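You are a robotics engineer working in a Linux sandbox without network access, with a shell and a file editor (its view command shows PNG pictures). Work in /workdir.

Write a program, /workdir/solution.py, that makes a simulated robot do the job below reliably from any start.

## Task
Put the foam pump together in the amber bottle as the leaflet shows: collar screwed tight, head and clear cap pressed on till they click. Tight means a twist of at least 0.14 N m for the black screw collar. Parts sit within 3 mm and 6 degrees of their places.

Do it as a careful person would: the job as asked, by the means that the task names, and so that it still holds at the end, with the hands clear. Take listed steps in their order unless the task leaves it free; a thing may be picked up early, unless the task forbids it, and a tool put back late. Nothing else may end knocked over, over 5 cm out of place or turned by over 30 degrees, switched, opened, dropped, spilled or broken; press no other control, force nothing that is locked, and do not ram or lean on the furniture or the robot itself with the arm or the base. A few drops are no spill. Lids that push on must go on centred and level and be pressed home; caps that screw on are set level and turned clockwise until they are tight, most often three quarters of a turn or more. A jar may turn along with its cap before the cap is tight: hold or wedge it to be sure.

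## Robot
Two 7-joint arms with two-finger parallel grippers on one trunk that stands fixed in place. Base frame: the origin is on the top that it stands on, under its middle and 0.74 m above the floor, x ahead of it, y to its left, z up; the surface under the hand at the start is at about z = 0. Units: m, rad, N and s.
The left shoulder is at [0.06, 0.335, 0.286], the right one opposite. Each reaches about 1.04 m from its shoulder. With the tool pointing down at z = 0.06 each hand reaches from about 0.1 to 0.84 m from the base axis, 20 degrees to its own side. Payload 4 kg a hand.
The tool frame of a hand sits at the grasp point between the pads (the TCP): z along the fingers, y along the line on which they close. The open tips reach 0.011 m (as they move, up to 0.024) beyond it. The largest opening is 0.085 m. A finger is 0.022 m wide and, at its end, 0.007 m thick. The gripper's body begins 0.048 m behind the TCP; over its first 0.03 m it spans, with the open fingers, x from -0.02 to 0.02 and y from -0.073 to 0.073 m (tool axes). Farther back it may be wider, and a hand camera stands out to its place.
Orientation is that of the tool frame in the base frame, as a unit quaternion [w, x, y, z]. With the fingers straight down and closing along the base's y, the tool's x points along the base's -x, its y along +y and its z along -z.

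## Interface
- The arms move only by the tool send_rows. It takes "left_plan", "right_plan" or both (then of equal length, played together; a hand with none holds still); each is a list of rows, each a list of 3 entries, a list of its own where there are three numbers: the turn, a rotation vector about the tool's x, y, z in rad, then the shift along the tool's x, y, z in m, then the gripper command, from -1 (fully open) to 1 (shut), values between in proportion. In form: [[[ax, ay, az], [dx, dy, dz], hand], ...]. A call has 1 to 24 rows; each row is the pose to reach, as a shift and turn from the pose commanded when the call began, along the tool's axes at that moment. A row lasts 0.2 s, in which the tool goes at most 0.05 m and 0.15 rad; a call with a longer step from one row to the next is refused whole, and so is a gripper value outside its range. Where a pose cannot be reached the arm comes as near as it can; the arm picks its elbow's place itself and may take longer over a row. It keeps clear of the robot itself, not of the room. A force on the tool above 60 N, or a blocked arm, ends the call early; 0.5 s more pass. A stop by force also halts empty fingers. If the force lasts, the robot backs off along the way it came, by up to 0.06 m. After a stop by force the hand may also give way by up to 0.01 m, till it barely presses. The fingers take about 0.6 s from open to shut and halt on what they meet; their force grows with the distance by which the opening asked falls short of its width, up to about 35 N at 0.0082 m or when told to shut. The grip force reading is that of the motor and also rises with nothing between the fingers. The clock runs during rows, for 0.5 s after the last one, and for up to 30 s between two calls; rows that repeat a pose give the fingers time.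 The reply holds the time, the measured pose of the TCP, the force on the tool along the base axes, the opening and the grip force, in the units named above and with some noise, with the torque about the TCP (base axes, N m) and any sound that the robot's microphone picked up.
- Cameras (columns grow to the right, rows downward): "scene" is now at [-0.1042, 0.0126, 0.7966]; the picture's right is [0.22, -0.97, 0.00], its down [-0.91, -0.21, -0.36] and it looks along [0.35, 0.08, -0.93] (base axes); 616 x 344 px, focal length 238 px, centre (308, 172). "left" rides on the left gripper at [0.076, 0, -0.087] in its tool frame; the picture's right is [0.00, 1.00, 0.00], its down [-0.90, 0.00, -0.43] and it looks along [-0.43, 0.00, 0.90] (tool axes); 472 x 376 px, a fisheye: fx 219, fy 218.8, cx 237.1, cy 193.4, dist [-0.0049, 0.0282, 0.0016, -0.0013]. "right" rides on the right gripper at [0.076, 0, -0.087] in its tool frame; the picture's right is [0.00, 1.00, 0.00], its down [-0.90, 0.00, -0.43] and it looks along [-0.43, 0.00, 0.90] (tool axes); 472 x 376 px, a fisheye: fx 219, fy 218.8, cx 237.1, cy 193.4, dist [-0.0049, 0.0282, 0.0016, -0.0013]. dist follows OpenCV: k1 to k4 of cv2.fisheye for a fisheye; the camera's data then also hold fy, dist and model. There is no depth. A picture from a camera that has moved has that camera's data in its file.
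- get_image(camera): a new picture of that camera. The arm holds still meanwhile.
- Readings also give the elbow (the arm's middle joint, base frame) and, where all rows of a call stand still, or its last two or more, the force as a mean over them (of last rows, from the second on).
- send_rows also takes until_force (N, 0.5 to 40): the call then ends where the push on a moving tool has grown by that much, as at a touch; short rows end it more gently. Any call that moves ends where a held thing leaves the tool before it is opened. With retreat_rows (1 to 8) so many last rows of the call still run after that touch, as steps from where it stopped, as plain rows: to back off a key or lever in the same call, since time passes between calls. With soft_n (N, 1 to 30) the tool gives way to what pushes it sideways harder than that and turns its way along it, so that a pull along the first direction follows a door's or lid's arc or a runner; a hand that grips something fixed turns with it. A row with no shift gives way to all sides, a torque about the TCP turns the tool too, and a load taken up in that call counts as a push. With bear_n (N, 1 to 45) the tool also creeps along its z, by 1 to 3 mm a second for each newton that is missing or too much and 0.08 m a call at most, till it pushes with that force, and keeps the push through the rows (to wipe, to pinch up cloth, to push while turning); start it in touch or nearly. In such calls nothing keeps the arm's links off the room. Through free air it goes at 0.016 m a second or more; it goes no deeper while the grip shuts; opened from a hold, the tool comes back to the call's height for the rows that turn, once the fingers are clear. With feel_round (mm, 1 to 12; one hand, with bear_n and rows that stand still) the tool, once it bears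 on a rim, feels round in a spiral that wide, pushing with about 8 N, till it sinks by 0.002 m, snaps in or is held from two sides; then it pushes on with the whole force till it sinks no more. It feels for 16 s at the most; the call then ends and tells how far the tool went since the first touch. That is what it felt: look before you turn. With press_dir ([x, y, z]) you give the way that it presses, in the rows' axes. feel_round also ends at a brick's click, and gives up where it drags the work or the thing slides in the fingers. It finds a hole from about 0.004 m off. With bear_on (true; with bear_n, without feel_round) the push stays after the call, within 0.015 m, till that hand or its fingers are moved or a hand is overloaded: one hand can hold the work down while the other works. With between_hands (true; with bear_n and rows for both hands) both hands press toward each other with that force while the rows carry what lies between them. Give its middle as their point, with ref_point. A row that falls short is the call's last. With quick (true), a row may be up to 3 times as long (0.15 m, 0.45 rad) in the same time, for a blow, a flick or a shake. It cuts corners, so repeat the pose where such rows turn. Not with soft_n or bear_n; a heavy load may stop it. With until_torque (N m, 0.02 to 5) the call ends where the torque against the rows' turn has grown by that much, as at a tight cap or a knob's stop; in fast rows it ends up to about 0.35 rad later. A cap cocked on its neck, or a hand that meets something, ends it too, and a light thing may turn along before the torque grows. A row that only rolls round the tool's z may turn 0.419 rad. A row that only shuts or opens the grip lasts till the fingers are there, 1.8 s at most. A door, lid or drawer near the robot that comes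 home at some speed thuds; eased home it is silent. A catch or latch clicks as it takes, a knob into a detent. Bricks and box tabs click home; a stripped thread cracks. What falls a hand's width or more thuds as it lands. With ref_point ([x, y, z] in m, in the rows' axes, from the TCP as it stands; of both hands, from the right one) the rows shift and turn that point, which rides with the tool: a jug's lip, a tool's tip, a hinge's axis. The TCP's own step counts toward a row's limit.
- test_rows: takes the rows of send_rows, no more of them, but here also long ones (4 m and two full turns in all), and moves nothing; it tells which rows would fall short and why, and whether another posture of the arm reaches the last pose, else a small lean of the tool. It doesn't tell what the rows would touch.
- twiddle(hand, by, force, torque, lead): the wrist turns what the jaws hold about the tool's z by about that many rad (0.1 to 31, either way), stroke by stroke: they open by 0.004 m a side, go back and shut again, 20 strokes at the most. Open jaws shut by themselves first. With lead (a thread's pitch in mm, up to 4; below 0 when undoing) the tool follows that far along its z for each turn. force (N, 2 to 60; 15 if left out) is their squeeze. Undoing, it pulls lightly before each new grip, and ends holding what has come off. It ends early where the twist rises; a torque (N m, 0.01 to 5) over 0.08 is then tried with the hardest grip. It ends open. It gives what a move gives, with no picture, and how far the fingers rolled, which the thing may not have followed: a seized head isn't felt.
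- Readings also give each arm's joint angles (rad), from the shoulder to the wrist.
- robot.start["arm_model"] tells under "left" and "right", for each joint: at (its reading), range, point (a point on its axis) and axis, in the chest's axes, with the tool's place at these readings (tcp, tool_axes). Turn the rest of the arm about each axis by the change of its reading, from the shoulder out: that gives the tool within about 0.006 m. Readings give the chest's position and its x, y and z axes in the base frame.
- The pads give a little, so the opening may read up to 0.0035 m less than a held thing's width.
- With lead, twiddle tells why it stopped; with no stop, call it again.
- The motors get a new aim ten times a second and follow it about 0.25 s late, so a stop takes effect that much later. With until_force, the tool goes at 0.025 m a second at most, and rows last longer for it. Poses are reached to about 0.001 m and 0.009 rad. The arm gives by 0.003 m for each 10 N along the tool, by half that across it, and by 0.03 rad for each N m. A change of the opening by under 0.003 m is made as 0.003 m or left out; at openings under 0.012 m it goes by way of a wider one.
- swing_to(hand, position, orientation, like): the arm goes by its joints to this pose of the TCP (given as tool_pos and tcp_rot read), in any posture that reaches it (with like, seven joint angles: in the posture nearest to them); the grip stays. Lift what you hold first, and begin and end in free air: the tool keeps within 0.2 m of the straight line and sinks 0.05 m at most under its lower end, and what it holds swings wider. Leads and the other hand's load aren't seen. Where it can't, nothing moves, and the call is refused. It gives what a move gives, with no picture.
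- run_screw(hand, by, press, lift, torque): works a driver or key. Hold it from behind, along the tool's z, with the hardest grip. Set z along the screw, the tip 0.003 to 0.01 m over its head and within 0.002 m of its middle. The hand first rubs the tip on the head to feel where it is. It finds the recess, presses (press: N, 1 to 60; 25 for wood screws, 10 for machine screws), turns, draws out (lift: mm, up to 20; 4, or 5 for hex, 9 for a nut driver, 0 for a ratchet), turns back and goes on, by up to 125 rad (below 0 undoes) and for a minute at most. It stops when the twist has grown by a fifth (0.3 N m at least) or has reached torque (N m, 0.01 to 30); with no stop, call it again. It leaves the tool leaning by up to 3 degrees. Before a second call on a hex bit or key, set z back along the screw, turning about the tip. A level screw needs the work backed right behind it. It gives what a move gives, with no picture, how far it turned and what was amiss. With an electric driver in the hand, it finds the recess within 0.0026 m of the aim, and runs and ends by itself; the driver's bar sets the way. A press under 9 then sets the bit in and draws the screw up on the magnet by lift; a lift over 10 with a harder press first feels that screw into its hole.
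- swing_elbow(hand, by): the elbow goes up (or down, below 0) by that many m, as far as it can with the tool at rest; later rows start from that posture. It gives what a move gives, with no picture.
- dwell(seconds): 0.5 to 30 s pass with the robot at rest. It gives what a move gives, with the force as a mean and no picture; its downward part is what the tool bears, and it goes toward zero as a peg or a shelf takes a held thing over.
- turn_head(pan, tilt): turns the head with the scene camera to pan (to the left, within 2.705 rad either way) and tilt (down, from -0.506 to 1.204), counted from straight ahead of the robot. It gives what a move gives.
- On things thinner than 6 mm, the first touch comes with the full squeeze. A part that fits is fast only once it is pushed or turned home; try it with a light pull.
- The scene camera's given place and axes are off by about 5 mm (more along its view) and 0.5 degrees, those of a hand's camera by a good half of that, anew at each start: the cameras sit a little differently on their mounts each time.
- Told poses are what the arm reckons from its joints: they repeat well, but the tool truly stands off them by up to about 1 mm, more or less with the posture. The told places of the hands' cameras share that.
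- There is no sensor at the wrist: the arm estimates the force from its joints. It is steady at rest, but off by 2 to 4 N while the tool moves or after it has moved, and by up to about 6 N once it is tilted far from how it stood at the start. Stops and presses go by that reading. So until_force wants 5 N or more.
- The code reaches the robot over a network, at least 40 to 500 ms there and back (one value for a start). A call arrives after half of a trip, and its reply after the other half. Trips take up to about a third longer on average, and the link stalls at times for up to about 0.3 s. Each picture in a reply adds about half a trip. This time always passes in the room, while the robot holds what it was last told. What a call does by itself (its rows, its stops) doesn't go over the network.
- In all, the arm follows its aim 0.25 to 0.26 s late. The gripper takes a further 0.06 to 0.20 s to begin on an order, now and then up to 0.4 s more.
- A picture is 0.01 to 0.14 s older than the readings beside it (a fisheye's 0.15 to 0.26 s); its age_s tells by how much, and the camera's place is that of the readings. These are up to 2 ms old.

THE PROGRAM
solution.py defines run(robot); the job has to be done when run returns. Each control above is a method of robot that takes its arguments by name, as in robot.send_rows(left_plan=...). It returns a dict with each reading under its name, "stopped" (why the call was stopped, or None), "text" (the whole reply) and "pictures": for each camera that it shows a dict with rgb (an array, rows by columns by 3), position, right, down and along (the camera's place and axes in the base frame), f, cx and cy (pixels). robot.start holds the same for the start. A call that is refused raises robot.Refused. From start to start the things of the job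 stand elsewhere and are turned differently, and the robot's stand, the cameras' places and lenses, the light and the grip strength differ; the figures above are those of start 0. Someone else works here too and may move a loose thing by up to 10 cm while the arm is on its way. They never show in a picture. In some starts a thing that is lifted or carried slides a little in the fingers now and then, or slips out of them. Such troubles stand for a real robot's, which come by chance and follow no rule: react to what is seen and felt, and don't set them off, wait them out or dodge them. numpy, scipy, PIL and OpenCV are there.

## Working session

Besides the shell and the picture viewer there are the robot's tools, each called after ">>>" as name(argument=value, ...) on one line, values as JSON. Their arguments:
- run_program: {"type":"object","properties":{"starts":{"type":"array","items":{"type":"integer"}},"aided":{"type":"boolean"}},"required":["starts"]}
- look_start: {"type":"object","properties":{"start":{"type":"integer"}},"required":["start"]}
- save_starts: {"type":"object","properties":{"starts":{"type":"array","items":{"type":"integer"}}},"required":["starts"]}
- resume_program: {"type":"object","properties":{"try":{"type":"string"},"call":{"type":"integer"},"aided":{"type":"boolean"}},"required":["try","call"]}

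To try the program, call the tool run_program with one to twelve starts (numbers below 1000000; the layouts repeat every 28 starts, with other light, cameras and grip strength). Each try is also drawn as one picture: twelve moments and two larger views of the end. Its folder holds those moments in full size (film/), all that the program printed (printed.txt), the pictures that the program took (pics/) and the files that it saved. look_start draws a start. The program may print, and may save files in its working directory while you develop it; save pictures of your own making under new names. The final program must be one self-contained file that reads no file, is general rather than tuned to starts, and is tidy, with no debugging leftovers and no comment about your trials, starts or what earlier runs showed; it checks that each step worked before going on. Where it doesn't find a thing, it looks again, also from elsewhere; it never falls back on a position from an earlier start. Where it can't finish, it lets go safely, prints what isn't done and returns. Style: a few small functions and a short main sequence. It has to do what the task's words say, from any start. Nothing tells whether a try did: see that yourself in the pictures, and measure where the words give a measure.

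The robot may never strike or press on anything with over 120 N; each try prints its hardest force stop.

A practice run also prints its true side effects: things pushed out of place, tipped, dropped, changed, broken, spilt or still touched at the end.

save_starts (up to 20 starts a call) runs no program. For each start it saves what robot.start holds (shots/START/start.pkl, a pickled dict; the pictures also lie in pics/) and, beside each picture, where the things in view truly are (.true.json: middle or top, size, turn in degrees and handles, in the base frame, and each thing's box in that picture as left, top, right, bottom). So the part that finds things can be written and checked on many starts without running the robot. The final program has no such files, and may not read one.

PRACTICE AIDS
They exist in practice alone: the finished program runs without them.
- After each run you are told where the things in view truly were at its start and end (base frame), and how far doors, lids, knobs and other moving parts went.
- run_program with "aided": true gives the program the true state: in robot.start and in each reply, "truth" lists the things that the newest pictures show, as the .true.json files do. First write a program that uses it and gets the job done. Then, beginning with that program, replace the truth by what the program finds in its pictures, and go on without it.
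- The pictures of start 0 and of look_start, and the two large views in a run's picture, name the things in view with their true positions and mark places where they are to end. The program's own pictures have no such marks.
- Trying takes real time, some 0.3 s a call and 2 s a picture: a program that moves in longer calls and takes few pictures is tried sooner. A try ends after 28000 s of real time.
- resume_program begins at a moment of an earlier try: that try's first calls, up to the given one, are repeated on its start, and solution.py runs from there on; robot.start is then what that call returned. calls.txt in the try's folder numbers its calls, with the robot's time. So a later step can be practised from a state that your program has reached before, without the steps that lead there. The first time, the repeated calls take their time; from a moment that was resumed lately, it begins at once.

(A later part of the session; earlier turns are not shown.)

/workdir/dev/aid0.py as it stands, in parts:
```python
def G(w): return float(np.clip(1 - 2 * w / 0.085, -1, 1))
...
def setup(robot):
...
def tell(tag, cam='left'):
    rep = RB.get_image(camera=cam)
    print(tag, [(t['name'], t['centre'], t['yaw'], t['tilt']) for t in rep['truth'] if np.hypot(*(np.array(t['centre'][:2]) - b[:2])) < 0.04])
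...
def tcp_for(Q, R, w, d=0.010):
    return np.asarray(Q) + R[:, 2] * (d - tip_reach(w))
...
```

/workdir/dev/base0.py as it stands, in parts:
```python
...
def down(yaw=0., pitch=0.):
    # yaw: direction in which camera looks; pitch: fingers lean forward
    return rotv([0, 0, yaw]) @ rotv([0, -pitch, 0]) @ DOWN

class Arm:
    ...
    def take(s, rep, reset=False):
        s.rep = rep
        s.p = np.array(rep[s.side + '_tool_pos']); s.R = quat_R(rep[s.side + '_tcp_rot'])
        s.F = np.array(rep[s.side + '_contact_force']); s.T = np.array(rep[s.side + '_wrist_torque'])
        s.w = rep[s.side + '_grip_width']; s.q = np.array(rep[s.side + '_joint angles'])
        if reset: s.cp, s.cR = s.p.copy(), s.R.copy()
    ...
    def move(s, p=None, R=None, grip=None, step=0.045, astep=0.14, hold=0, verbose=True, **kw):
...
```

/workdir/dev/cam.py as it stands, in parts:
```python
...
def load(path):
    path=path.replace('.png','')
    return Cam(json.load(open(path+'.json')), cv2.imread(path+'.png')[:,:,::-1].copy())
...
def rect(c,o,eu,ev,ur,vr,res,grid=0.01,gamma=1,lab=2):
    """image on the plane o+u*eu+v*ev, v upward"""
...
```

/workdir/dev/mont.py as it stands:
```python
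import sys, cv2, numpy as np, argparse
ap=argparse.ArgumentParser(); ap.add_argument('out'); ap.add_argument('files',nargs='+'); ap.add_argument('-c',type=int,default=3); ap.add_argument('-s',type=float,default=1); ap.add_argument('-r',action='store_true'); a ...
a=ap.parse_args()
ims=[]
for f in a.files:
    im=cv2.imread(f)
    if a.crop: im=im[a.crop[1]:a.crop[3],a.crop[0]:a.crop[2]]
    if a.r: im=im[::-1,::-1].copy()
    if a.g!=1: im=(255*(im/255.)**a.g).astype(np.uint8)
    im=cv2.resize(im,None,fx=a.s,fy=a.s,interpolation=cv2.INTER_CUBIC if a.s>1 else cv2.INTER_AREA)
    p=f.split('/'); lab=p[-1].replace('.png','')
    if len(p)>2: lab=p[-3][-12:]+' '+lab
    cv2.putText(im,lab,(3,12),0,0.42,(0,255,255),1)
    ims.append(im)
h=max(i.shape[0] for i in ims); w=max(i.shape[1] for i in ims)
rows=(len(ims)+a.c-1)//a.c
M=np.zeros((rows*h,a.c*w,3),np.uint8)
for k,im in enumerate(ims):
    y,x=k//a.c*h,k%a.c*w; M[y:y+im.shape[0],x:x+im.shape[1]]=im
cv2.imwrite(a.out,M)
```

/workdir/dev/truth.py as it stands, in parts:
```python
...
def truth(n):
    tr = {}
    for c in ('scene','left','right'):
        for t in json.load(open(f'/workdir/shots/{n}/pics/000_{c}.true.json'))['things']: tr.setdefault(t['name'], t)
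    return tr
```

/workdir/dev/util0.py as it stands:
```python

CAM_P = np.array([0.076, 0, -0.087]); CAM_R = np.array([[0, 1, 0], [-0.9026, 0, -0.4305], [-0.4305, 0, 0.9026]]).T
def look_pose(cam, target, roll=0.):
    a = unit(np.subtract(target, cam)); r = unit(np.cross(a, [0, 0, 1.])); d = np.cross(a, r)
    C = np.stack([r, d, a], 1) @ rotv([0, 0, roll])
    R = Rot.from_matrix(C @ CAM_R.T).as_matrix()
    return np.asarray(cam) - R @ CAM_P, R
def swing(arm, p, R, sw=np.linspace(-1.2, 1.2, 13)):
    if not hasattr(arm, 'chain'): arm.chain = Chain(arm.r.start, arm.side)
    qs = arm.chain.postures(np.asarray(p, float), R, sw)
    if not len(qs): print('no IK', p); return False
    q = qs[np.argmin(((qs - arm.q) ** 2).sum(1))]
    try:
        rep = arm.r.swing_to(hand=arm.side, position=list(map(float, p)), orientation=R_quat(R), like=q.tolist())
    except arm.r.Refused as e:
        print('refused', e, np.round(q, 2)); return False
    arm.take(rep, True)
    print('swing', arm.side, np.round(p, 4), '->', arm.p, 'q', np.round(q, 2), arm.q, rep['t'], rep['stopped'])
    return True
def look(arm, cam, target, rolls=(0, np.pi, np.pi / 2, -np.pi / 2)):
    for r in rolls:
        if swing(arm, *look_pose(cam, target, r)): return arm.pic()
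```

>>> resume_program(try="024_start24", call=308, aided=true)

```text
start 24: the program ran to its end; ended at 325 s after 29 calls; force stops 0; side effects: none; picture: runs/025_start24/film.png
truly, at the start (base frame, m): amber bottle middle [0.199, 0.166, 0.057], turned -102.0 degrees; neck seal middle [0.112, 0.015, 0.026], turned -90.0 degrees; pump barrel middle [0.192, -0.195, 0.072], turned -90.0 degrees; pump spring middle [0.112, -0.055, 0.035], turned -90.0 degrees; teal piston middle [0.172, 0.005, 0.035], turned -25.0 degrees; yellow gauze insert middle [0.112, -0.125, 0.031], turned -90.0 degrees; black screw collar middle [0.192, -0.055, 0.028], turned -90.0 degrees; white pump head middle [0.032, -0.241, 0.011], turned -141.0 degrees; clear dust cap middle [0.192, -0.125, 0.036], turned -90.0 degrees; leaflet middle [0.414, 0.129, 0.133], turned -81.0 degrees; pump drying board middle [0.152, -0.09, 0.047], turned -90.0 degrees
truly, at the end (base frame, m): amber bottle middle [0.199, 0.167, 0.057], turned -119.0 degrees; teal piston middle [0.199, 0.168, 0.134], turned -44.0 degrees; yellow gauze insert middle [0.199, 0.167, 0.16], turned -88.0 degrees; black screw collar middle [0.199, 0.167, 0.119], turned -163.0 degrees; white pump head middle [0.032, -0.241, 0.011], turned -141.0 degrees; clear dust cap middle [0.192, -0.125, 0.036], turned -90.0 degrees; leaflet middle [0.414, 0.129, 0.133], turned -81.0 degrees; pump drying board middle [0.152, -0.09, 0.047], turned -90.0 degrees
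  2.5] T [ 0.4   0.08 -0.08] w 0.0092 q [ 0.501  0.944 -1.395  2.288  0.902  1.178  2.115] t 312.2 None []
    yellow gauze insert [([0.112, -0.125, 0.061], -90.0, 1)]
right move [ 0.1123 -0.1213  0.2185] -> [ 0.1125 -0.1214  0.2192] F [-0.4 -0.9  2.9] T [ 0.3  -0.03  0.09] w 0.0092 q [ 0.3    0.757 -1.731  2.082  0.583  1.48   2.316] t 313.6 None []
swing right [0.1993 0.1707 0.2275] -> [0.1998 0.1707 0.2269] dq 0.02 [ 0.925  1.011 -1.166  0.981  0.812  1.843  2.817] 317.2 None
above [('amber bottle', [0.199, 0.167, 0.057], -119.0, 0), ('teal piston', [0.199, 0.168, 0.134], -44.0, 0), ('yellow gauze insert', [0.199, 0.167, 0.2], -90.0, 0), ('black screw collar', [0.199, 0.167, 0.119], -163.0, 0)]
right move [0.1996 0.1707 0.2015] -> [0.1991 0.1708 0.2019] F [-1.4  0.1  2.2] T [ 0.07 -0.19  0.18] w 0.0092 q [ 0.913  1.033 -1.155  1.033  0.82   1.787  2.798] t 319.9 None []
near [('amber bottle', [0.199, 0.167, 0.057], -119.0, 0), ('teal piston', [0.199, 0.168, 0.134], -44.0, 0), ('yellow gauze insert', [0.199, 0.167, 0.174], -90.0, 0), ('black screw collar', [0.199, 0.167, 0.119], -163.0, 0)]
right move [0.1993 0.1707 0.1885] -> [0.1995 0.1707 0.1882] F [-0.8  0.   1.1] T [ 0.08 -0.07  0.05] w 0.0092 q [ 0.908  1.047 -1.148  1.058  0.826  1.759  2.789] t 322.1 None []
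   TEXT: t: 322.1 | right joints allow a turn about the tool's z of: [6.283, -0.349] {'stopped': None, 't': 322.1, "right joints allow a turn about the tool's z of": [6.283, -0.349]}
in [('amber bottle', [0.199, 0.167, 0.057], -119.0, 0), ('teal piston', [0.199, 0.167, 0.134], -44.0, 0), ('yellow gauze insert', [0.199, 0.167, 0.161], -90.0, 0), ('black screw collar', [0.199, 0.167, 0.119], -163.0, 0)]
right move [0.1993 0.1707 0.1885] -> [0.1998 0.1707 0.1885] F [-0.7 -0.1  0.8] T [ 0.1  -0.13  0.1 ] w 0.0176 q [ 0.904  1.047 -1.152  1.058  0.824  1.758  2.793] t 323.8 None []
released [('amber bottle', [0.199, 0.167, 0.057], -119.0, 0), ('teal piston', [0.199, 0.168, 0.134], -44.0, 0), ('yellow gauze insert', [0.199, 0.167, 0.16], -88.0, 0), ('black screw collar', [0.199, 0.167, 0.119], -163.0, 0)]
right move [0.1993 0.1707 0.2285] -> [0.1993 0.171  0.2289] F [-1.7 -1.   2.2] T [ 0.26 -0.27  0.12] w 0.0176 q [ 0.923  1.004 -1.159  0.981  0.799  1.838  2.824] t 324.6 None []
up [('amber bottle', [0.199, 0.167, 0.057], -119.0, 0), ('teal piston', [0.199, 0.168, 0.134], -44.0, 0), ('yellow gauze insert', [0.199, 0.167, 0.16], -88.0, 0), ('black screw collar', [0.199, 0.167, 0.119], -163.0, 0)]
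```

```bash
cd /workdir && ls runs/025_start24/pics runs/025_start24/film && tail -5 runs/025_start24/calls.txt && cat runs/025_start24/printed.txt | head -20
```

```text
runs/025_start24/film:
00_284s.png
01_284s.png
02_300s.png
03_300s.png
04_300s.png
05_302s.png
06_302s.png
07_318s.png
08_318s.png
09_318s.png
10_325s.png
11_325s.png

runs/025_start24/pics:
353_left.json
353_left.png
354_scene.json
354_scene.png
358_right.json
358_right.png
361_right.json
361_right.png
364_right.json
364_right.png
366_right.json
366_right.png
371_left.json
371_left.png
374_left.json
374_left.png
375_right.json
375_right.png
377_left.json
377_left.png
378_right.json
378_right.png
380_left.json
380_left.png
382_left.json
382_left.png
383_right.json
383_right.png
333 323.8 s send_rows
334 323.9 s get_image
335 324.6 s send_rows
336 324.7 s get_image
337 324.8 s get_image
right move [0.1897 0.0004 0.2797] -> [0.1897 0.0004 0.2796] F [ 0.  -0.2  2. ] T [0.01 0.09 0.02] w 0.0252 q [ 0.225  0.73  -1.702  1.766  0.724  1.508  2.602] t 303.2 None []
swing right [ 0.1123 -0.1213  0.0985] -> [ 0.1127 -0.1215  0.0984] dq 0.01 [ 0.487  0.93  -1.424  2.276  0.874  1.203  2.129] 305.4 None
right move [ 0.1127 -0.1213  0.0738] -> [ 0.1121 -0.1212  0.0734] F [-1.1 -3.1  4.5] T [ 0.59 -0.13  0.01] w 0.0252 q [ 0.527  0.974 -1.351  2.302  0.953  1.15   2.084] t 308.1 None []
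right move [ 0.1123 -0.1213  0.0585] -> [ 0.1123 -0.1213  0.0587] F [-1.5 -1.7  3.7] T [ 0.4  -0.14  0.1 ] w 0.0252 q [ 0.548  1.002 -1.309  2.314  1.002  1.124  2.056] t 309.2 None []
right move [ 0.1123 -0.1213  0.0585] -> [ 0.1123 -0.1213  0.0588] F [-1.6 -1.7  3.7] T [ 0.4  -0.14  0.11] w 0.0092 q [ 0.548  1.002 -1.309  2.314  1.002  1.124  2.056] t 310.9 None []
right move [ 0.1123 -0.1213  0.0885] -> [ 0.1124 -0.1214  0.0891] F [ 0.6 -2.   2.5] T [ 0.4   0.08 -0.08] w 0.0092 q [ 0.501  0.944 -1.395  2.288  0.902  1.178  2.115] t 312.2 None []
    yellow gauze insert [([0.112, -0.125, 0.061], -90.0, 1)]
right move [ 0.1123 -0.1213  0.2185] -> [ 0.1125 -0.1214  0.2192] F [-0.4 -0.9  2.9] T [ 0.3  -0.03  0.09] w 0.0092 q [ 0.3    0.757 -1.731  2.082  0.583  1.48   2.316] t 313.6 None []
swing right [0.1993 0.1707 0.2275] -> [0.1998 0.1707 0.2269] dq 0.02 [ 0.925  1.011 -1.166  0.981  0.812  1.843  2.817] 317.2 None
above [('amber bottle', [0.199, 0.167, 0.057], -119.0, 0), ('teal piston', [0.199, 0.168, 0.134], -44.0, 0), ('yellow gauze insert', [0.199, 0.167, 0.2], -90.0, 0), ('black screw collar', [0.199, 0.167, 0.119], -163.0, 0)]
right move [0.1996 0.1707 0.2015] -> [0.1991 0.1708 0.2019] F [-1.4  0.1  2.2] T [ 0.07 -0.19  0.18] w 0.0092 q [ 0.913  1.033 -1.155  1.033  0.82   1.787  2.798] t 319.9 None []
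near [('amber bottle', [0.199, 0.167, 0.057], -119.0, 0), ('teal piston', [0.199, 0.168, 0.134], -44.0, 0), ('yellow gauze insert', [0.199, 0.167, 0.174], -90.0, 0), ('black screw collar', [0.199, 0.167, 0.119], -163.0, 0)]
right move [0.1993 0.1707 0.1885] -> [0.1995 0.1707 0.1882] F [-0.8  0.   1.1] T [ 0.08 -0.07  0.05] w 0.0092 q [ 0.908  1.047 -1.148  1.058  0.826  1.759  2.789] t 322.1 None []
   TEXT: t: 322.1 | right joints allow a turn about the tool's z of: [6.283, -0.349] {'stopped': None, 't': 322.1, "right joints allow a turn about the tool's z of": [6.283, -0.349]}
in [('amber bottle', [0.199, 0.167, 0.057], -119.0, 0), ('teal piston', [0.199, 0.167, 0.134], -44.0, 0), ('yellow gauze insert', [0.199, 0.167, 0.161], -90.0, 0), ('black screw collar', [0.199, 0.167, 0.119], -163.0, 0)]
right move [0.1993 0.1707 0.1885] -> [0.1998 0.1707 0.1885] F [-0.7 -0.1  0.8] T [ 0.1  -0.13  0.1 ] w 0.0176 q [ 0.904  1.047 -1.152  1.058  0.824  1.758  2.793] t 323.8 None []
released [('amber bottle', [0.199, 0.167, 0.057], -119.0, 0), ('teal piston', [0.199, 0.168, 0.134], -44.0, 0), ('yellow gauze insert', [0.199, 0.167, 0.16], -88.0, 0), ('black screw collar', [0.199, 0.167, 0.119], -163.0, 0)]
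right move [0.1993 0.1707 0.2285] -> [0.1993 0.171  0.2289] F [-1.7 -1.   2.2] T [ 0.26 -0.27  0.12] w 0.0176 q [ 0.923  1.004 -1.159  0.981  0.799  1.838  2.824] t 324.6 None []
up [('amber bottle', [0.199, 0.167, 0.057], -119.0, 0), ('teal piston', [0.199, 0.168, 0.134], -44.0, 0), ('yellow gauze insert', [0.199, 0.167, 0.16], -88.0, 0), ('black screw collar', [0.199, 0.167, 0.119], -163.0, 0)]
```

View /workdir/runs/025_start24/film.png

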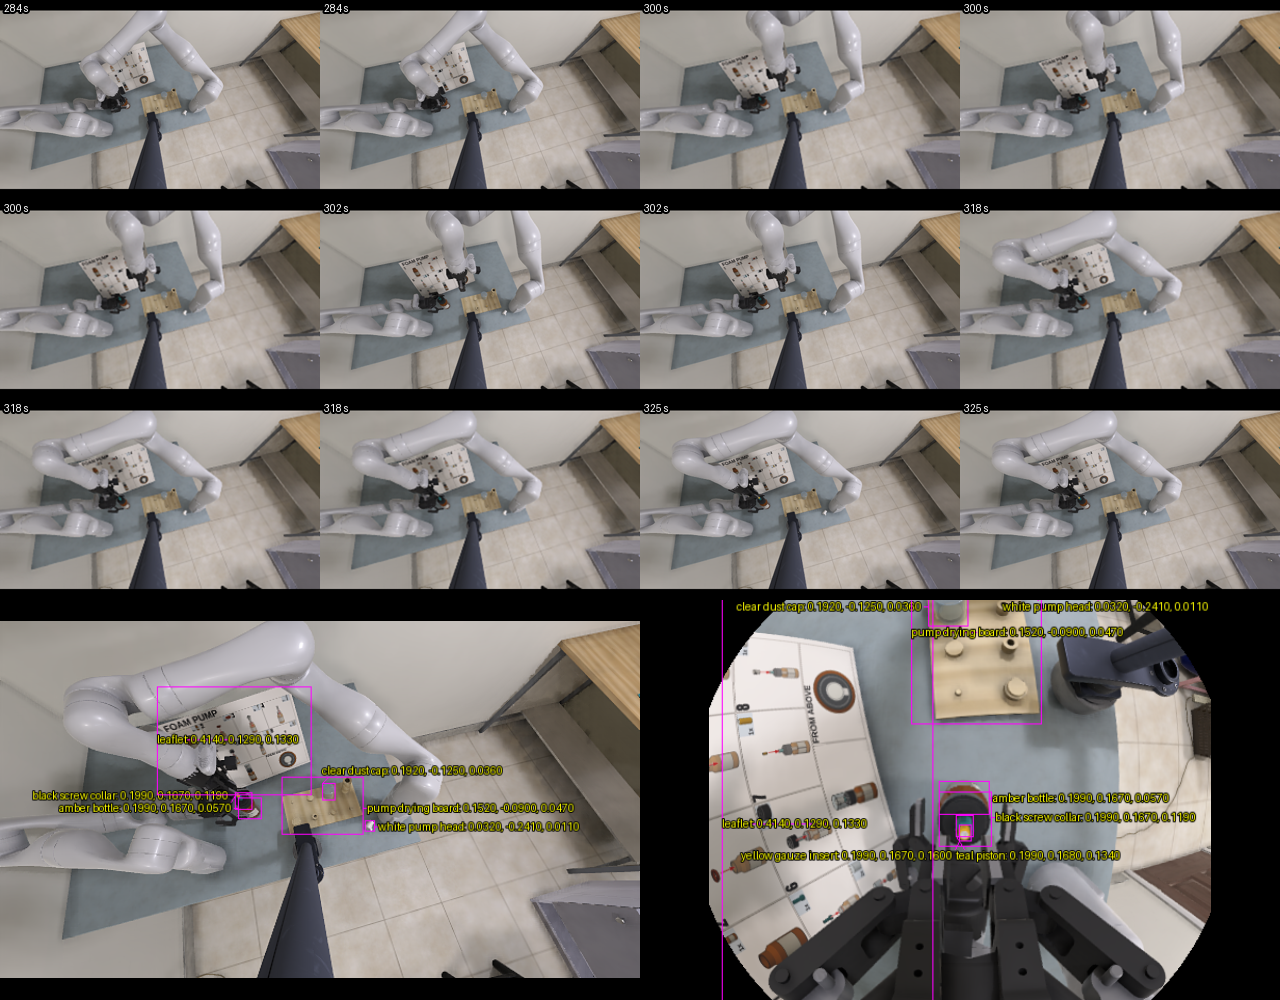

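```bash
cd /workdir && python3 dev/mont.py /tmp/m.png runs/025_start24/pics/{358_right,361_right,364_right,374_left,375_right,377_left,382_left,383_right}.png -c 4 -s 0.9; ls pics | head -50
```

```text
a.png
b.png
c.png
d.png
m0.png
m1.png
m2.png
```

View /tmp/m.png

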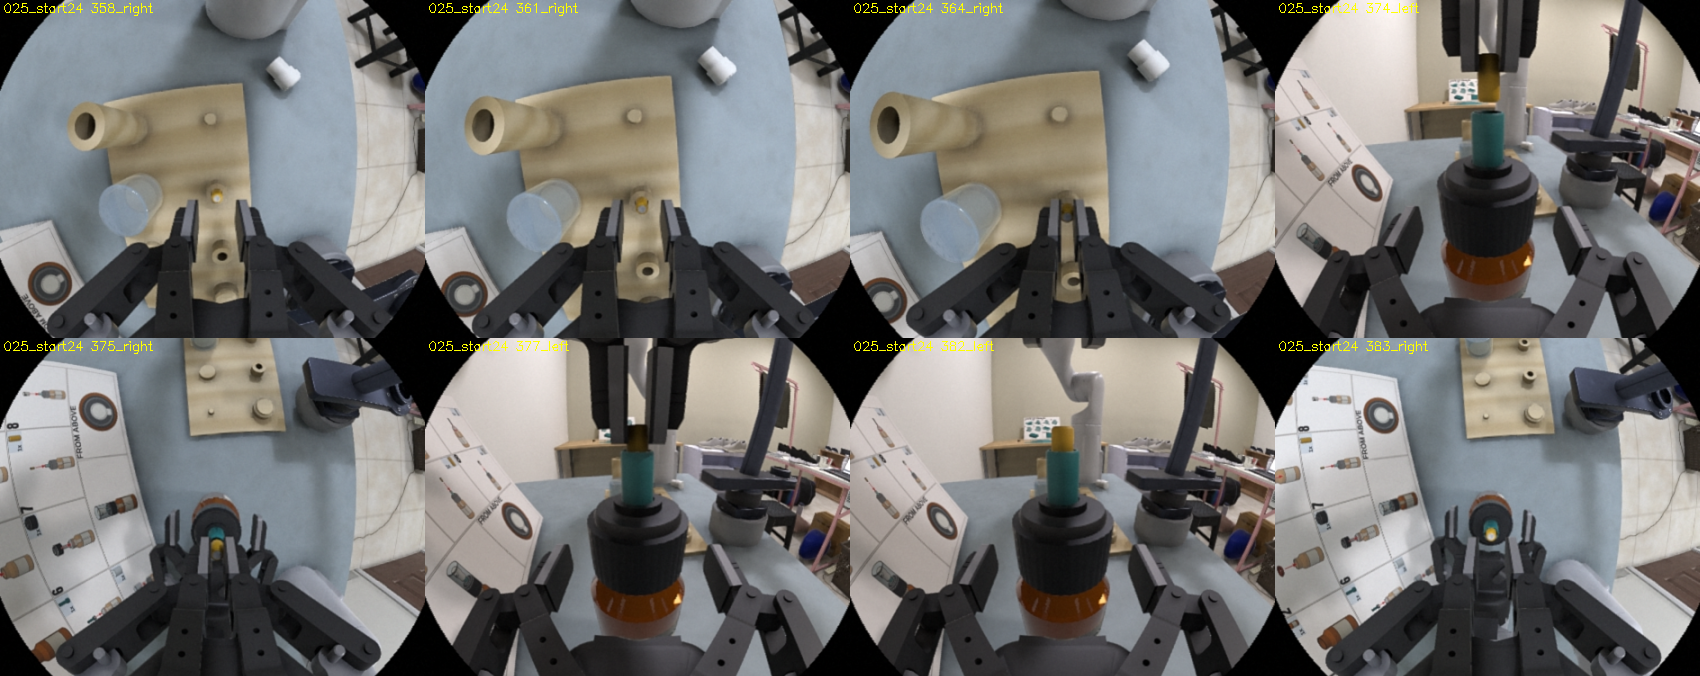

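```bash
cd /workdir && cat dev/cam.py dev/mock0.py dev/truth.py && python3 - <<'E'
import sys; sys.path.insert(0,'dev')
from truth import truth
import numpy as np
for n in range(28):
    T=truth(n)
    s='%2d'%n
    for k in ['amber bottle','pump barrel','teal piston','black screw collar','white pump head','clear dust cap']:
        t=T.get(k)
        s+=' | '+('%s %6.3f %6.3f %5.3f t%3d'%(k.split()[-1][:4],*t['centre'],t['tilt']) if t else '-'*29)
    print(s)
E
```

```text
import numpy as np, cv2, json
class Cam:
    def __init__(s, d, rgb=None):
        s.d=d; s.p=np.array(d['position'],float); R=np.array([d['right'],d['down'],d['along']],float)
        u,_,v=np.linalg.svd(R); s.R=u@v
        s.f=np.array([d['f'],d.get('fy',d['f'])]); s.c=np.array([d['cx'],d['cy']]); s.k=d.get('dist'); s.rgb=rgb
    def proj(s,P):
        X=(np.asarray(P,float)-s.p)@s.R.T
        if s.k is None: return X[...,:2]/X[...,2:]*s.f+s.c
        r=np.linalg.norm(X[...,:2],axis=-1)+1e-12; th=np.arctan2(r,X[...,2]); t2=th*th; k=s.k
        td=th*(1+t2*(k[0]+t2*(k[1]+t2*(k[2]+t2*k[3]))))
        return X[...,:2]*(td/r)[...,None]*s.f+s.c
    def ray(s,uv):
        x=(np.asarray(uv,float)-s.c)/s.f
        if s.k is None: d=np.concatenate([x,np.ones_like(x[...,:1])],-1)
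        else:
            td=np.linalg.norm(x,axis=-1)+1e-12; th=td.copy(); k=s.k
            for _ in range(8):
                t2=th*th; th=td/(1+t2*(k[0]+t2*(k[1]+t2*(k[2]+t2*k[3]))))
            d=np.concatenate([x*(np.sin(th)/td)[...,None],np.cos(th)[...,None]],-1)
        d=d@s.R; return d/np.linalg.norm(d,axis=-1,keepdims=True)
    def hit(s,uv,z=0):
        d=s.ray(uv); return s.p+d*((z-s.p[2])/d[...,2])[...,None]
def load(path):
    path=path.replace('.png','')
    return Cam(json.load(open(path+'.json')), cv2.imread(path+'.png')[:,:,::-1].copy())
def tri(cams,uvs):
    A=np.zeros((3,3));b=np.zeros(3)
    for c,uv in zip(cams,uvs):
        d=c.ray(uv);M=np.eye(3)-np.outer(d,d);A+=M;b+=M@c.p
    return np.linalg.solve(A,b)
def rect(c,o,eu,ev,ur,vr,res,grid=0.01,gamma=1,lab=2):
    """image on the plane o+u*eu+v*ev, v upward"""
    us=np.arange(ur[0],ur[1],res); vs=np.arange(vr[1],vr[0],-res)
    P=np.asarray(o)+us[None,:,None]*np.asarray(eu)+vs[:,None,None]*np.asarray(ev)
    uv=c.proj(P).astype(np.float32)
    im=cv2.remap(c.rgb[:,:,::-1],uv[...,0],uv[...,1],cv2.INTER_CUBIC)
    im=(255*(im/255.)**gamma).astype(np.uint8)
    if grid:
        ov=im.copy()
        for k in range(int(np.ceil(ur[0]/grid)),int(ur[1]/grid)+1):
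            x=int(round((k*grid-ur[0])/res)); cv2.line(ov,(x,0),(x,len(vs)),(0,255,0) if k%lab==0 else (0,140,0),1)
            if k%lab==0: cv2.putText(im,'%g'%round(k*grid*1000),(x+1,11),0,0.38,(0,0,255),1); cv2.putText(ov,'%g'%round(k*grid*1000),(x+1,11),0,0.38,(0,0,255),1)
        for k in range(int(np.ceil(vr[0]/grid)),int(vr[1]/grid)+1):
            y=int(round((vr[1]-k*grid)/res)); cv2.line(ov,(0,y),(len(us),y),(0,255,0) if k%lab==0 else (0,140,0),1)
            if k%lab==0: cv2.putText(im,'%g'%round(k*grid*1000),(1,y-1),0,0.38,(0,0,255),1); cv2.putText(ov,'%g'%round(k*grid*1000),(1,y-1),0,0.38,(0,0,255),1)
        im=cv2.addWeighted(im,0.7,ov,0.3,0)
    return im
def side(path, axis_xy, zr, res=0.00015, half=0.035, gamma=0.7, grid=0.005):
    c=load(path); o=np.array([axis_xy[0],axis_xy[1],0.]); d=o-c.p; d[2]=0; d/=np.linalg.norm(d)
    return rect(c,o,np.cross(d,[0,0,1.]),[0,0,1],(-half,half),zr,res,grid=grid,gamma=gamma)
import sys, pickle, json, runpy, numpy as np
G = runpy.run_path('solution.py')
class Mock:
    class Refused(Exception): pass
    def __init__(s, n):
        s.start = pickle.load(open(f'shots/{n}/start.pkl', 'rb'))
        tr = {}
        for c in ('scene','left','right'):
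            for t in json.load(open(f'shots/{n}/pics/000_{c}.true.json'))['things']: tr[t['name']] = t
        s.start['truth'] = list(tr.values())
        s.ch = {a: G['Chain'](s.start, a) for a in ('left', 'right')}
        s.st = dict(s.start)
    def setq(s, a, q):
        p, R, _, _ = s.ch[a].forward(q)
        s.st[a + '_joint angles'] = list(np.round(q,3)); s.st[a + '_tool_pos'] = list(np.round(p[0],4)); s.st[a + '_tcp_rot'] = G['R_quat'](R[0])
    def send_rows(s, **kw):
        for a in ('left', 'right'):
            if a + '_plan' not in kw: continue
            q = np.array(s.st[a + '_joint angles']); p, R, _, _ = s.ch[a].forward(q)
            for rv, d, g in kw[a + '_plan']:
                qq, e = s.ch[a].follow(q, p[0] + R[0] @ d, R[0] @ G['rotv'](rv)); q = qq[0]
                if e[0] > 1e-3 or (q < s.ch[a].lo).any() or (q > s.ch[a].hi).any(): print('MOCK: limit', a, np.round(q, 2), e)
            s.setq(a, q); s.st[a + '_grip_width'] = 0.085 * (1 - g) / 2
        return dict(s.st)
    def swing_to(s, hand, position, orientation, like):
        s.setq(hand, np.array(like)); return dict(s.st)
    def get_image(s, camera): return dict(s.st)
    def __getattr__(s, n): return lambda **kw: dict(s.st)
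G['run'](Mock(int(sys.argv[1])))
import json, numpy as np
def truth(n):
    tr = {}
    for c in ('scene','left','right'):
        for t in json.load(open(f'/workdir/shots/{n}/pics/000_{c}.true.json'))['things']: tr.setdefault(t['name'], t)
    return tr
 0 | bott  0.168  0.183 0.057 t  0 | barr  0.208 -0.236 0.016 t 76 | pist  0.208  0.049 0.035 t  0 | coll  0.192 -0.055 0.028 t  0 | head  0.114 -0.261 0.015 t180 | cap  0.192 -0.125 0.036 t  0
 1 | bott  0.172  0.168 0.057 t  0 | barr  0.158 -0.274 0.012 t 81 | pist  0.201  0.041 0.035 t  0 | coll  0.192 -0.055 0.028 t  0 | head  0.122 -0.169 0.020 t 90 | cap  0.192 -0.125 0.036 t  0
 2 | bott  0.141  0.162 0.057 t  0 | barr  0.216 -0.225 0.017 t 87 | pist  0.100 -0.085 0.035 t  0 | coll  0.215  0.054 0.024 t 16 | head  0.099 -0.246 0.011 t 90 | cap  0.239 -0.132 0.032 t 16
 3 | bott  0.179  0.137 0.057 t  0 | barr  0.204 -0.224 0.017 t 87 | pist  0.175  0.049 0.035 t  0 | coll  0.181 -0.051 0.028 t  0 | head  0.098 -0.249 0.015 t180 | cap  0.181 -0.121 0.036 t  0
 4 | bott  0.176 -0.236 0.057 t  0 | barr  0.472 -0.420 0.012 t 81 | pist  0.342 -0.469 0.035 t  0 | coll  0.302 -0.338 0.028 t  0 | head  0.385 -0.558 0.015 t180 | cap  0.353 -0.386 0.036 t  0
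 5 | bott  0.166 -0.217 0.057 t  0 | barr  0.391 -0.444 0.072 t  0 | pist  0.211 -0.232 0.009 t 96 | coll  0.329 -0.306 0.025 t 20 | head  0.258 -0.421 0.020 t 90 | cap  0.345 -0.391 0.036 t  0
 6 | bott  0.179  0.177 0.057 t  0 | barr  0.152 -0.205 0.019 t 83 | pist  0.208  0.032 0.035 t  0 | coll  0.183 -0.056 0.028 t  0 | head  0.028 -0.206 0.011 t 90 | cap  0.189 -0.126 0.036 t  0
 7 | bott  0.193  0.109 0.057 t  0 | barr  0.158 -0.206 0.018 t 78 | pist  0.192  0.015 0.035 t  0 | coll  0.192 -0.055 0.028 t  0 | head  0.029 -0.195 0.011 t 90 | cap  0.242 -0.170 0.032 t 17
 8 | bott  0.158  0.183 0.057 t  0 | barr  0.227 -0.263 0.012 t 81 | pist  0.195  0.099 0.009 t 96 | coll  0.101 -0.206 0.028 t  0 | head  0.064 -0.138 0.020 t 90 | cap  0.180 -0.131 0.036 t  0
 9 | bott  0.159 -0.229 0.057 t  0 | barr  0.489 -0.403 0.012 t 81 | pist  0.245 -0.309 0.035 t  0 | coll  0.310 -0.339 0.028 t  0 | head  0.359 -0.511 0.020 t 90 | cap  0.364 -0.383 0.036 t  0
10 | bott  0.121 -0.206 0.057 t  0 | barr  0.385 -0.450 0.072 t  0 | pist  0.241 -0.327 0.035 t  0 | coll  0.290 -0.348 0.028 t  0 | head  0.380 -0.539 0.015 t180 | cap  0.337 -0.399 0.036 t  0
11 | bott  0.162 -0.202 0.057 t  0 | barr  0.327 -0.534 0.017 t 87 | pist  0.172 -0.310 0.026 t  0 | coll  0.296 -0.354 0.028 t  0 | head  0.367 -0.503 0.020 t 90 | cap  0.347 -0.402 0.036 t  0
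12 | bott  0.166 -0.204 0.057 t  0 | barr  0.403 -0.422 0.072 t  0 | pist  0.268 -0.266 0.035 t  0 | coll  0.295 -0.333 0.028 t  0 | head  0.437 -0.551 0.011 t 90 | cap  0.349 -0.378 0.036 t  0
13 | bott  0.185  0.135 0.057 t  0 | barr  0.161 -0.243 0.016 t 76 | pist  0.219  0.042 0.035 t  0 | coll  0.226 -0.028 0.028 t  0 | head  0.058 -0.178 0.014 t 88 | cap  0.192 -0.125 0.036 t  0
14 | bott  0.152  0.178 0.057 t  0 | barr  0.192 -0.195 0.072 t  0 | pist  0.218  0.006 0.035 t  0 | coll  0.192 -0.055 0.028 t  0 | head  0.058 -0.148 0.013 t 90 | cap  0.192 -0.125 0.036 t  0
15 | bott  0.163 -0.221 0.057 t  0 | barr  0.424 -0.419 0.017 t 87 | pist  0.281 -0.266 0.035 t  0 | coll  0.308 -0.334 0.028 t  0 | head  0.346 -0.461 0.020 t 90 | cap  0.355 -0.387 0.036 t  0
16 | bott  0.154  0.119 0.057 t  0 | barr  0.209 -0.220 0.017 t 87 | pist  0.172 -0.003 0.035 t  0 | coll  0.156 -0.063 0.028 t  0 | head  0.217 -0.045 0.021 t 90 | cap  0.244 -0.133 0.032 t 15
17 | bott  0.156  0.174 0.057 t  0 | barr  0.135 -0.195 0.020 t 81 | pist  0.269  0.070 0.009 t 96 | coll  0.247 -0.045 0.023 t 13 | head  0.063 -0.243 0.011 t 88 | cap  0.192 -0.125 0.036 t  0
18 | bott  0.195  0.173 0.057 t  0 | barr  0.221 -0.224 0.017 t 87 | pist  0.188  0.101 0.010 t 96 | coll  0.212 -0.020 0.028 t  0 | head  0.085 -0.227 0.019 t 90 | cap  0.192 -0.125 0.036 t  0
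19 | bott  0.197  0.152 0.057 t  0 | barr  0.192 -0.195 0.072 t  0 | pist  0.220  0.098 0.009 t 96 | coll  0.192 -0.055 0.028 t  0 | head  0.057 -0.156 0.011 t 88 | cap  0.192 -0.125 0.036 t  0
20 | bott  0.185  0.177 0.057 t  0 | barr  0.243 -0.241 0.012 t 81 | pist  0.174  0.028 0.035 t  0 | coll  0.184 -0.061 0.028 t  0 | head  0.082 -0.193 0.020 t 90 | cap  0.188 -0.131 0.036 t  0
21 | bott  0.193  0.108 0.057 t  0 | barr  0.223 -0.202 0.018 t 80 | pist  0.281  0.056 0.009 t 96 | coll  0.192 -0.055 0.028 t  0 | head  0.059 -0.254 0.011 t 90 | cap  0.192 -0.125 0.036 t  0
22 | bott  0.148  0.120 0.057 t  0 | barr  0.252 -0.194 0.012 t 81 | pist  0.170  0.019 0.035 t  0 | coll  0.246 -0.037 0.023 t 13 | head  0.129 -0.208 0.021 t 90 | cap  0.061 -0.156 0.032 t 16
23 | bott  0.204  0.173 0.057 t  0 | barr  0.192 -0.195 0.072 t  0 | pist  0.022 -0.134 0.009 t 96 | coll  0.189  0.000 0.028 t  0 | head  0.134 -0.159 0.020 t 90 | cap  0.192 -0.125 0.036 t  0
24 | bott  0.199  0.166 0.057 t  0 | barr  0.192 -0.195 0.072 t  0 | pist  0.172  0.005 0.035 t  0 | coll  0.192 -0.055 0.028 t  0 | head  0.032 -0.241 0.011 t 90 | cap  0.192 -0.125 0.036 t  0
25 | bott  0.159  0.174 0.057 t  0 | barr  0.111 -0.175 0.019 t 80 | pist  0.226  0.008 0.035 t  0 | coll  0.192 -0.055 0.028 t  0 | head  0.178  0.075 0.011 t 88 | cap  0.192 -0.125 0.036 t  0
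26 | bott  0.186  0.135 0.057 t  0 | barr  0.231 -0.189 0.016 t 77 | pist  0.201  0.037 0.035 t  0 | coll  0.192 -0.055 0.028 t  0 | head  0.096 -0.223 0.020 t 90 | cap  0.192 -0.125 0.036 t  0
27 | bott  0.165  0.143 0.057 t  0 | barr  0.192 -0.195 0.072 t  0 | pist  0.252  0.091 0.009 t 96 | coll  0.192 -0.055 0.028 t  0 | head  0.106 -0.225 0.020 t 90 | cap  0.192 -0.125 0.036 t  0
```

```bash
cd /workdir && python3 - <<'E'
import sys; sys.path.insert(0,'dev')
from cam import *
ims=[]
for f in ['358_right','364_right']:
    c=load('runs/025_start24/pics/'+f)
    ims.append(rect(c,[0,0,0.011],[1,0,0],[0,1,0],(-0.01,0.08),(-0.29,-0.2),0.0002))
cv2.imwrite('/tmp/m.png',np.hstack(ims))
E
```

```text
(no output)
```

View /tmp/m.png

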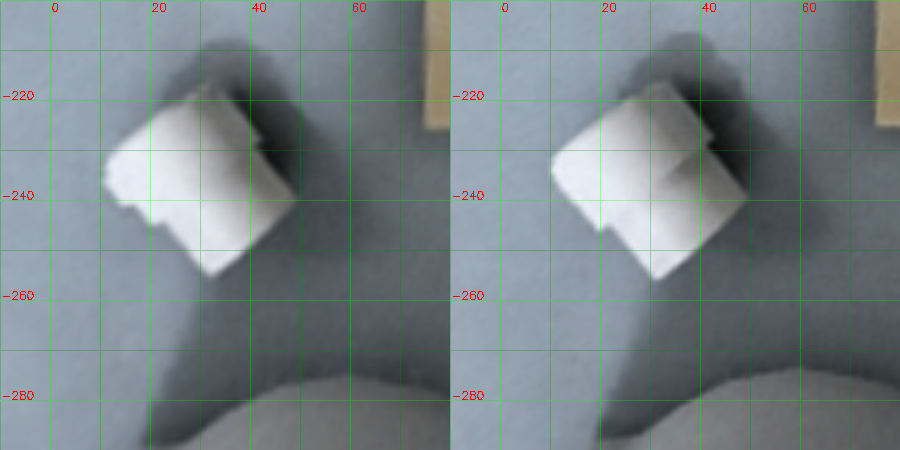

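```bash
cd /workdir && grep -n "" runs/025_start24/calls.txt | sed -n '318,337p' && cat > dev/exp6.py <<'E'

def run(robot):
    setup(robot)
    b[1] = 0.167
    A.grip = G(0.006)
    R = down(np.radians(85), np.radians(-15))
    p = tcp_for([0.112, -0.125, 0.032 + 0.0125], R, 0.009)
    off = p - [0.112, -0.125, 0.021]
    top = b + off + [0, 0, 0.166]
    A.cp, A.cR = b + off + [0, 0, 0.19], R
    def rep_(tag): print(tag, np.round((A.p - A.cp) * 1000, 1), np.round(Rot.from_matrix(A.R @ A.cR.T).as_rotvec() * 1000, 0), A.F, A.rep['t'])
    for k in range(3):
        A.take(robot.dwell(seconds=1.5)); rep_('dwell')
    for d in ([0, 0, 0], [0, 0, 0], [0, 0, -0.01], [0, 0, 0], [0, 0, -0.005], [0, 0, -0.005], [0.0005, 0, 0], [0.0005, 0, 0], [0.0005, 0, 0], [-0.0005, 0, 0], [-0.0005, 0, 0], [-0.0005, 0, 0], [0, 0.0005, 0], [0, 0.0005, 0], [0, -0.0005, 0], [0, -0.0005, 0], [0, 0, 0.02], [0, 0, -0.02], [0.03, 0, 0], [-0.03, 0, 0], [-0.03, 0, 0], [0.03, 0, 0], [0, 0.03, 0], [0, -0.03, 0], [0, -0.03, 0], [0, 0.03, 0]):
        A.move(A.cp + d, verbose=False); rep_(str(d))
    for k in range(3):
        A.take(robot.dwell(seconds=1.5)); rep_('dwell')
    for d in ([1, 0], [-1, 0], [0, 1], [0, -1], [1.5, 0], [-1.5, 0], [0, 1.5], [0, -1.5], [2, 0], [-2, 0], [0, 2], [0, -2], [3, 0], [0, 3]):
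        t = top + [d[0] / 1000, d[1] / 1000, 0]
        A.move(t, R, hold=1, verbose=False); p0 = A.p - top
        rep = A.move(t - [0, 0, 0.013], step=0.002, until_force=6, verbose=False)
        print(d, np.round(p0 * 1000, 1), np.round((A.p - top) * 1000, 1), A.F, rep['stopped'], A.w)
        A.move(A.cp + [0, 0, top[2] - A.cp[2]], verbose=False)
    tell('end')
E
cat dev/base0.py dev/kin0.py dev/util0.py dev/plan0.py dev/aid0.py dev/exp6.py > solution.py
```

```text
318:318 310.9 s send_rows
319:319 311.0 s get_image
320:320 312.2 s send_rows
321:321 312.2 s get_image
322:322 313.6 s send_rows
323:323 317.2 s swing_to
324:324 317.9 s send_rows
325:325 318.0 s get_image
326:326 319.0 s send_rows
327:327 319.9 s send_rows
328:328 320.0 s get_image
329:329 320.1 s get_image
330:330 322.1 s send_rows
331:331 322.1 s get_image
332:332 322.2 s get_image
333:333 323.8 s send_rows
334:334 323.9 s get_image
335:335 324.6 s send_rows
336:336 324.7 s get_image
337:337 324.8 s get_image
```

>>> resume_program(try="025_start24", call=324, aided=true)

```text
start 24: the program ran to its end; ended at 401 s after 76 calls; force stops 0; side effects: fp gauze is still touched; picture: runs/026_start24/film.png
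truly, at the start (base frame, m): amber bottle middle [0.199, 0.166, 0.057], turned -102.0 degrees; neck seal middle [0.112, 0.015, 0.026], turned -90.0 degrees; pump barrel middle [0.192, -0.195, 0.072], turned -90.0 degrees; pump spring middle [0.112, -0.055, 0.035], turned -90.0 degrees; teal piston middle [0.172, 0.005, 0.035], turned -25.0 degrees; yellow gauze insert middle [0.112, -0.125, 0.031], turned -90.0 degrees; black screw collar middle [0.192, -0.055, 0.028], turned -90.0 degrees; white pump head middle [0.032, -0.241, 0.011], turned -141.0 degrees; clear dust cap middle [0.192, -0.125, 0.036], turned -90.0 degrees; leaflet middle [0.414, 0.129, 0.133], turned -81.0 degrees; pump drying board middle [0.152, -0.09, 0.047], turned -90.0 degrees
truly, at the end (base frame, m): amber bottle middle [0.199, 0.167, 0.057], turned -119.0 degrees; teal piston middle [0.199, 0.167, 0.134], turned -44.0 degrees; yellow gauze insert middle [0.199, 0.169, 0.175], turned -89.0 degrees; black screw collar middle [0.199, 0.167, 0.119], turned -163.0 degrees; white pump head middle [0.032, -0.241, 0.011], turned -141.0 degrees; clear dust cap middle [0.192, -0.125, 0.036], turned -90.0 degrees; leaflet middle [0.414, 0.129, 0.133], turned -81.0 degrees; pump drying board middle [0.152, -0.09, 0.047], turned -90.0 degrees
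 -1.9  2. ] 337.0
[0, 0, -0.02] [-0.2  0.5 -0.4] [-5. -3. -1.] [ 0.1 -0.8  4.6] 337.8
[0.03, 0, 0] [ 0.4 -0.3  0.1] [ 1.  6. -0.] [0.4 0.6 1.8] 338.5
[-0.03, 0, 0] [ 0.5  0.3 -0. ] [0. 0. 2.] [ 0.  -0.7  3.2] 339.3
[-0.03, 0, 0] [-0.3 -0.3 -0.1] [-2.  0.  2.] [ 1.9 -1.8  3.8] 340.0
[0.03, 0, 0] [-0.1 -0.   0.4] [ 1.  6. -0.] [1.2 0.2 4.2] 340.8
[0, 0.03, 0] [ 0.1 -0.  -0.6] [-4.  5.  1.] [-1.  -0.8  2.8] 341.6
[0, -0.03, 0] [-0.3 -0.8 -0.2] [2. 1. 1.] [-1.  -0.3  2. ] 342.3
[0, -0.03, 0] [ 0.1 -0.   0.1] [2. 1. 1.] [ 0.5 -0.1  2.1] 343.1
[0, 0.03, 0] [ 0.2 -0.1  0.3] [-2.  3.  1.] [ 0.6 -1.4  4.1] 343.8
dwell [-0.1 -0.2 -0.1] [-1.  2.  1.] [ 1.6 -1.9  5.1] 345.9
dwell [-0.1 -0.2 -0.1] [-1.  2.  1.] [ 1.5 -1.9  5.1] 347.9
dwell [-0.1 -0.2 -0.1] [-1.  2.  1.] [ 1.5 -1.8  5.2] 350.0
[1, 0] [ 1.2 -0.5 -0.1] [  1.1   0.2 -12.8] [ 1.9 -0.8  2.8] None 0.0092
[-1, 0] [-0.7 -0.2 -0.1] [ -1.   -0.2 -13.5] [1.  0.7 3.4] None 0.0092
[0, 1] [-0.6  0.8  0.4] [ -0.1   0.9 -13. ] [0.8 0.4 3.5] None 0.0092
[0, -1] [ 0.4 -1.   0.2] [  0.2  -1.  -13.5] [-0.5 -1.7  3.2] None 0.0092
[1.5, 0] [ 1.2 -0.  -0.4] [  1.4  -0.  -13. ] [1.2 1.5 2.8] None 0.0092
[-1.5, 0] [-1.5 -0.1  0.2] [ -1.4  -0.4 -13.6] [ 2.4 -2.3  4. ] None 0.0092
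[0, 1.5] [-0.1  1.5  0.2] [  0.1   1.8 -13.3] [ 1.  -0.1  2.5] None 0.0092
[0, -1.5] [ 0.5 -1.3 -0. ] [  0.3  -1.1 -13. ] [-0.7 -0.2  2.8] None 0.0092
[2, 0] [ 1.9 -0.1 -0.4] [  2.7  -0.4 -13.2] [-0.9 -1.3  1. ] None 0.0092
[-2, 0] [-1.9  0.1  0.3] [-2.5 -0.  -6.4] [-1.  -0.5  3.8] stopped in row 7 (right hand): the force on the tool changed by as much as was asked; the commanded pose now lies on the row's line, as far along as the tool got 0.0092
[0, 2] [ 0.1  1.9 -0.2] [  0.4   1.7 -13.7] [ 0.8 -0.8  4.4] None 0.0092
[0, -2] [ 0.7 -2.4 -0.6] [ 0.7 -2.2 -6.3] [0.6 0.8 2.8] stopped in row 7 (right hand): the force on the tool changed by as much as was asked; the commanded pose now lies on the row's line, as far along as the tool got 0.0092
[3, 0] [ 2.9  0.3 -0.7] [ 2.9  0.6 -6.2] [ 1.9 -0.5  4.2] stopped in row 6 (right hand): the force on the tool changed by as much as was asked; the commanded pose now lies on the row's line, as far along as the tool got 0.0092
[0, 3] [-0.2  2.6 -0.6] [  0.2   2.5 -13.4] [-0.4 -1.9  2.4] None 0.0092
end [('amber bottle', [0.199, 0.167, 0.057], -119.0, 0), ('teal piston', [0.199, 0.167, 0.134], -44.0, 0), ('yellow gauze insert', [0.199, 0.169, 0.175], -89.0, 0), ('black screw collar', [0.199, 0.167, 0.119], -163.0, 0)]
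```

```bash
cd /workdir && head -32 runs/026_start24/printed.txt
```

```text
dwell [ 0.3 -0.1 -0.2] [-4. -4. -1.] [ 0.6 -0.5  2.8] 320.1
dwell [ 0.3 -0.1 -0.2] [-4. -4. -1.] [ 0.7 -0.5  2.8] 322.1
dwell [ 0.3 -0.1 -0.2] [-4. -4. -1.] [ 0.6 -0.5  2.8] 324.2
[0, 0, 0] [ 0.3 -0.1 -0.2] [-4. -4. -1.] [ 0.5 -0.5  2.8] 324.9
[0, 0, 0] [ 0.3 -0.1 -0.2] [-4. -4. -1.] [ 0.6 -0.4  2.9] 325.7
[0, 0, -0.01] [-0.2 -0.  -0.2] [-4. -4. -1.] [-2.   1.3  2.9] 326.4
[0, 0, 0] [-0.3 -0.   0.1] [-4. -4. -1.] [-1.9  1.4  2.9] 327.2
[0, 0, -0.005] [ 0.5 -0.2  0.3] [-4. -4. -1.] [-0.9 -0.5  2.8] 327.9
[0, 0, -0.005] [-0.  -0.2  0.2] [-5. -3. -1.] [-0.1 -0.7  3.3] 328.7
[0.0005, 0, 0] [-0.5 -0.   0.7] [-5. -3. -1.] [-0.2 -0.7  3.2] 329.5
[0.0005, 0, 0] [ 0.1 -0.2 -0.5] [-5. -3. -1.] [ 0.3 -0.7  3.8] 330.2
[0.0005, 0, 0] [-0.5 -0.2 -0.4] [-5. -3. -1.] [ 0.3 -0.8  3.9] 331.0
[-0.0005, 0, 0] [-0.  -0.2 -0.4] [-5. -3. -1.] [ 0.3 -0.7  3.8] 331.7
[-0.0005, 0, 0] [ 0.5 -0.2 -0.4] [-5. -3. -1.] [ 0.3 -0.8  4. ] 332.5
[-0.0005, 0, 0] [-0.3 -0.  -0.6] [-5. -3. -1.] [-0.3 -0.6  3.2] 333.2
[0, 0.0005, 0] [-0.2 -0.5 -0.6] [-5. -3. -1.] [-0.3 -0.5  3.2] 334.0
[0, 0.0005, 0] [-0.   0.1 -0.4] [-5. -3. -1.] [-0.5 -0.4  3.1] 334.7
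[0, -0.0005, 0] [-0.   0.5 -0.3] [-5. -3. -1.] [-0.4 -0.4  3.2] 335.5
[0, -0.0005, 0] [0.3 0.1 0.2] [-5. -3. -1.] [-0.8 -1.2  2.2] 336.3
[0, 0, 0.02] [ 0.3 -0.1  0.2] [-2. -3. -2.] [ 0.  -1.9  2. ] 337.0
[0, 0, -0.02] [-0.2  0.5 -0.4] [-5. -3. -1.] [ 0.1 -0.8  4.6] 337.8
[0.03, 0, 0] [ 0.4 -0.3  0.1] [ 1.  6. -0.] [0.4 0.6 1.8] 338.5
[-0.03, 0, 0] [ 0.5  0.3 -0. ] [0. 0. 2.] [ 0.  -0.7  3.2] 339.3
[-0.03, 0, 0] [-0.3 -0.3 -0.1] [-2.  0.  2.] [ 1.9 -1.8  3.8] 340.0
[0.03, 0, 0] [-0.1 -0.   0.4] [ 1.  6. -0.] [1.2 0.2 4.2] 340.8
[0, 0.03, 0] [ 0.1 -0.  -0.6] [-4.  5.  1.] [-1.  -0.8  2.8] 341.6
[0, -0.03, 0] [-0.3 -0.8 -0.2] [2. 1. 1.] [-1.  -0.3  2. ] 342.3
[0, -0.03, 0] [ 0.1 -0.   0.1] [2. 1. 1.] [ 0.5 -0.1  2.1] 343.1
[0, 0.03, 0] [ 0.2 -0.1  0.3] [-2.  3.  1.] [ 0.6 -1.4  4.1] 343.8
dwell [-0.1 -0.2 -0.1] [-1.  2.  1.] [ 1.6 -1.9  5.1] 345.9
dwell [-0.1 -0.2 -0.1] [-1.  2.  1.] [ 1.5 -1.9  5.1] 347.9
dwell [-0.1 -0.2 -0.1] [-1.  2.  1.] [ 1.5 -1.8  5.2] 350.0
```

```bash
cd /workdir
python3 dev/mont.py /tmp/m.png shots/{4,10,11,0,7,22}/pics/000_scene.png -c 2 -s 1.3
```

```text
(no output)
```

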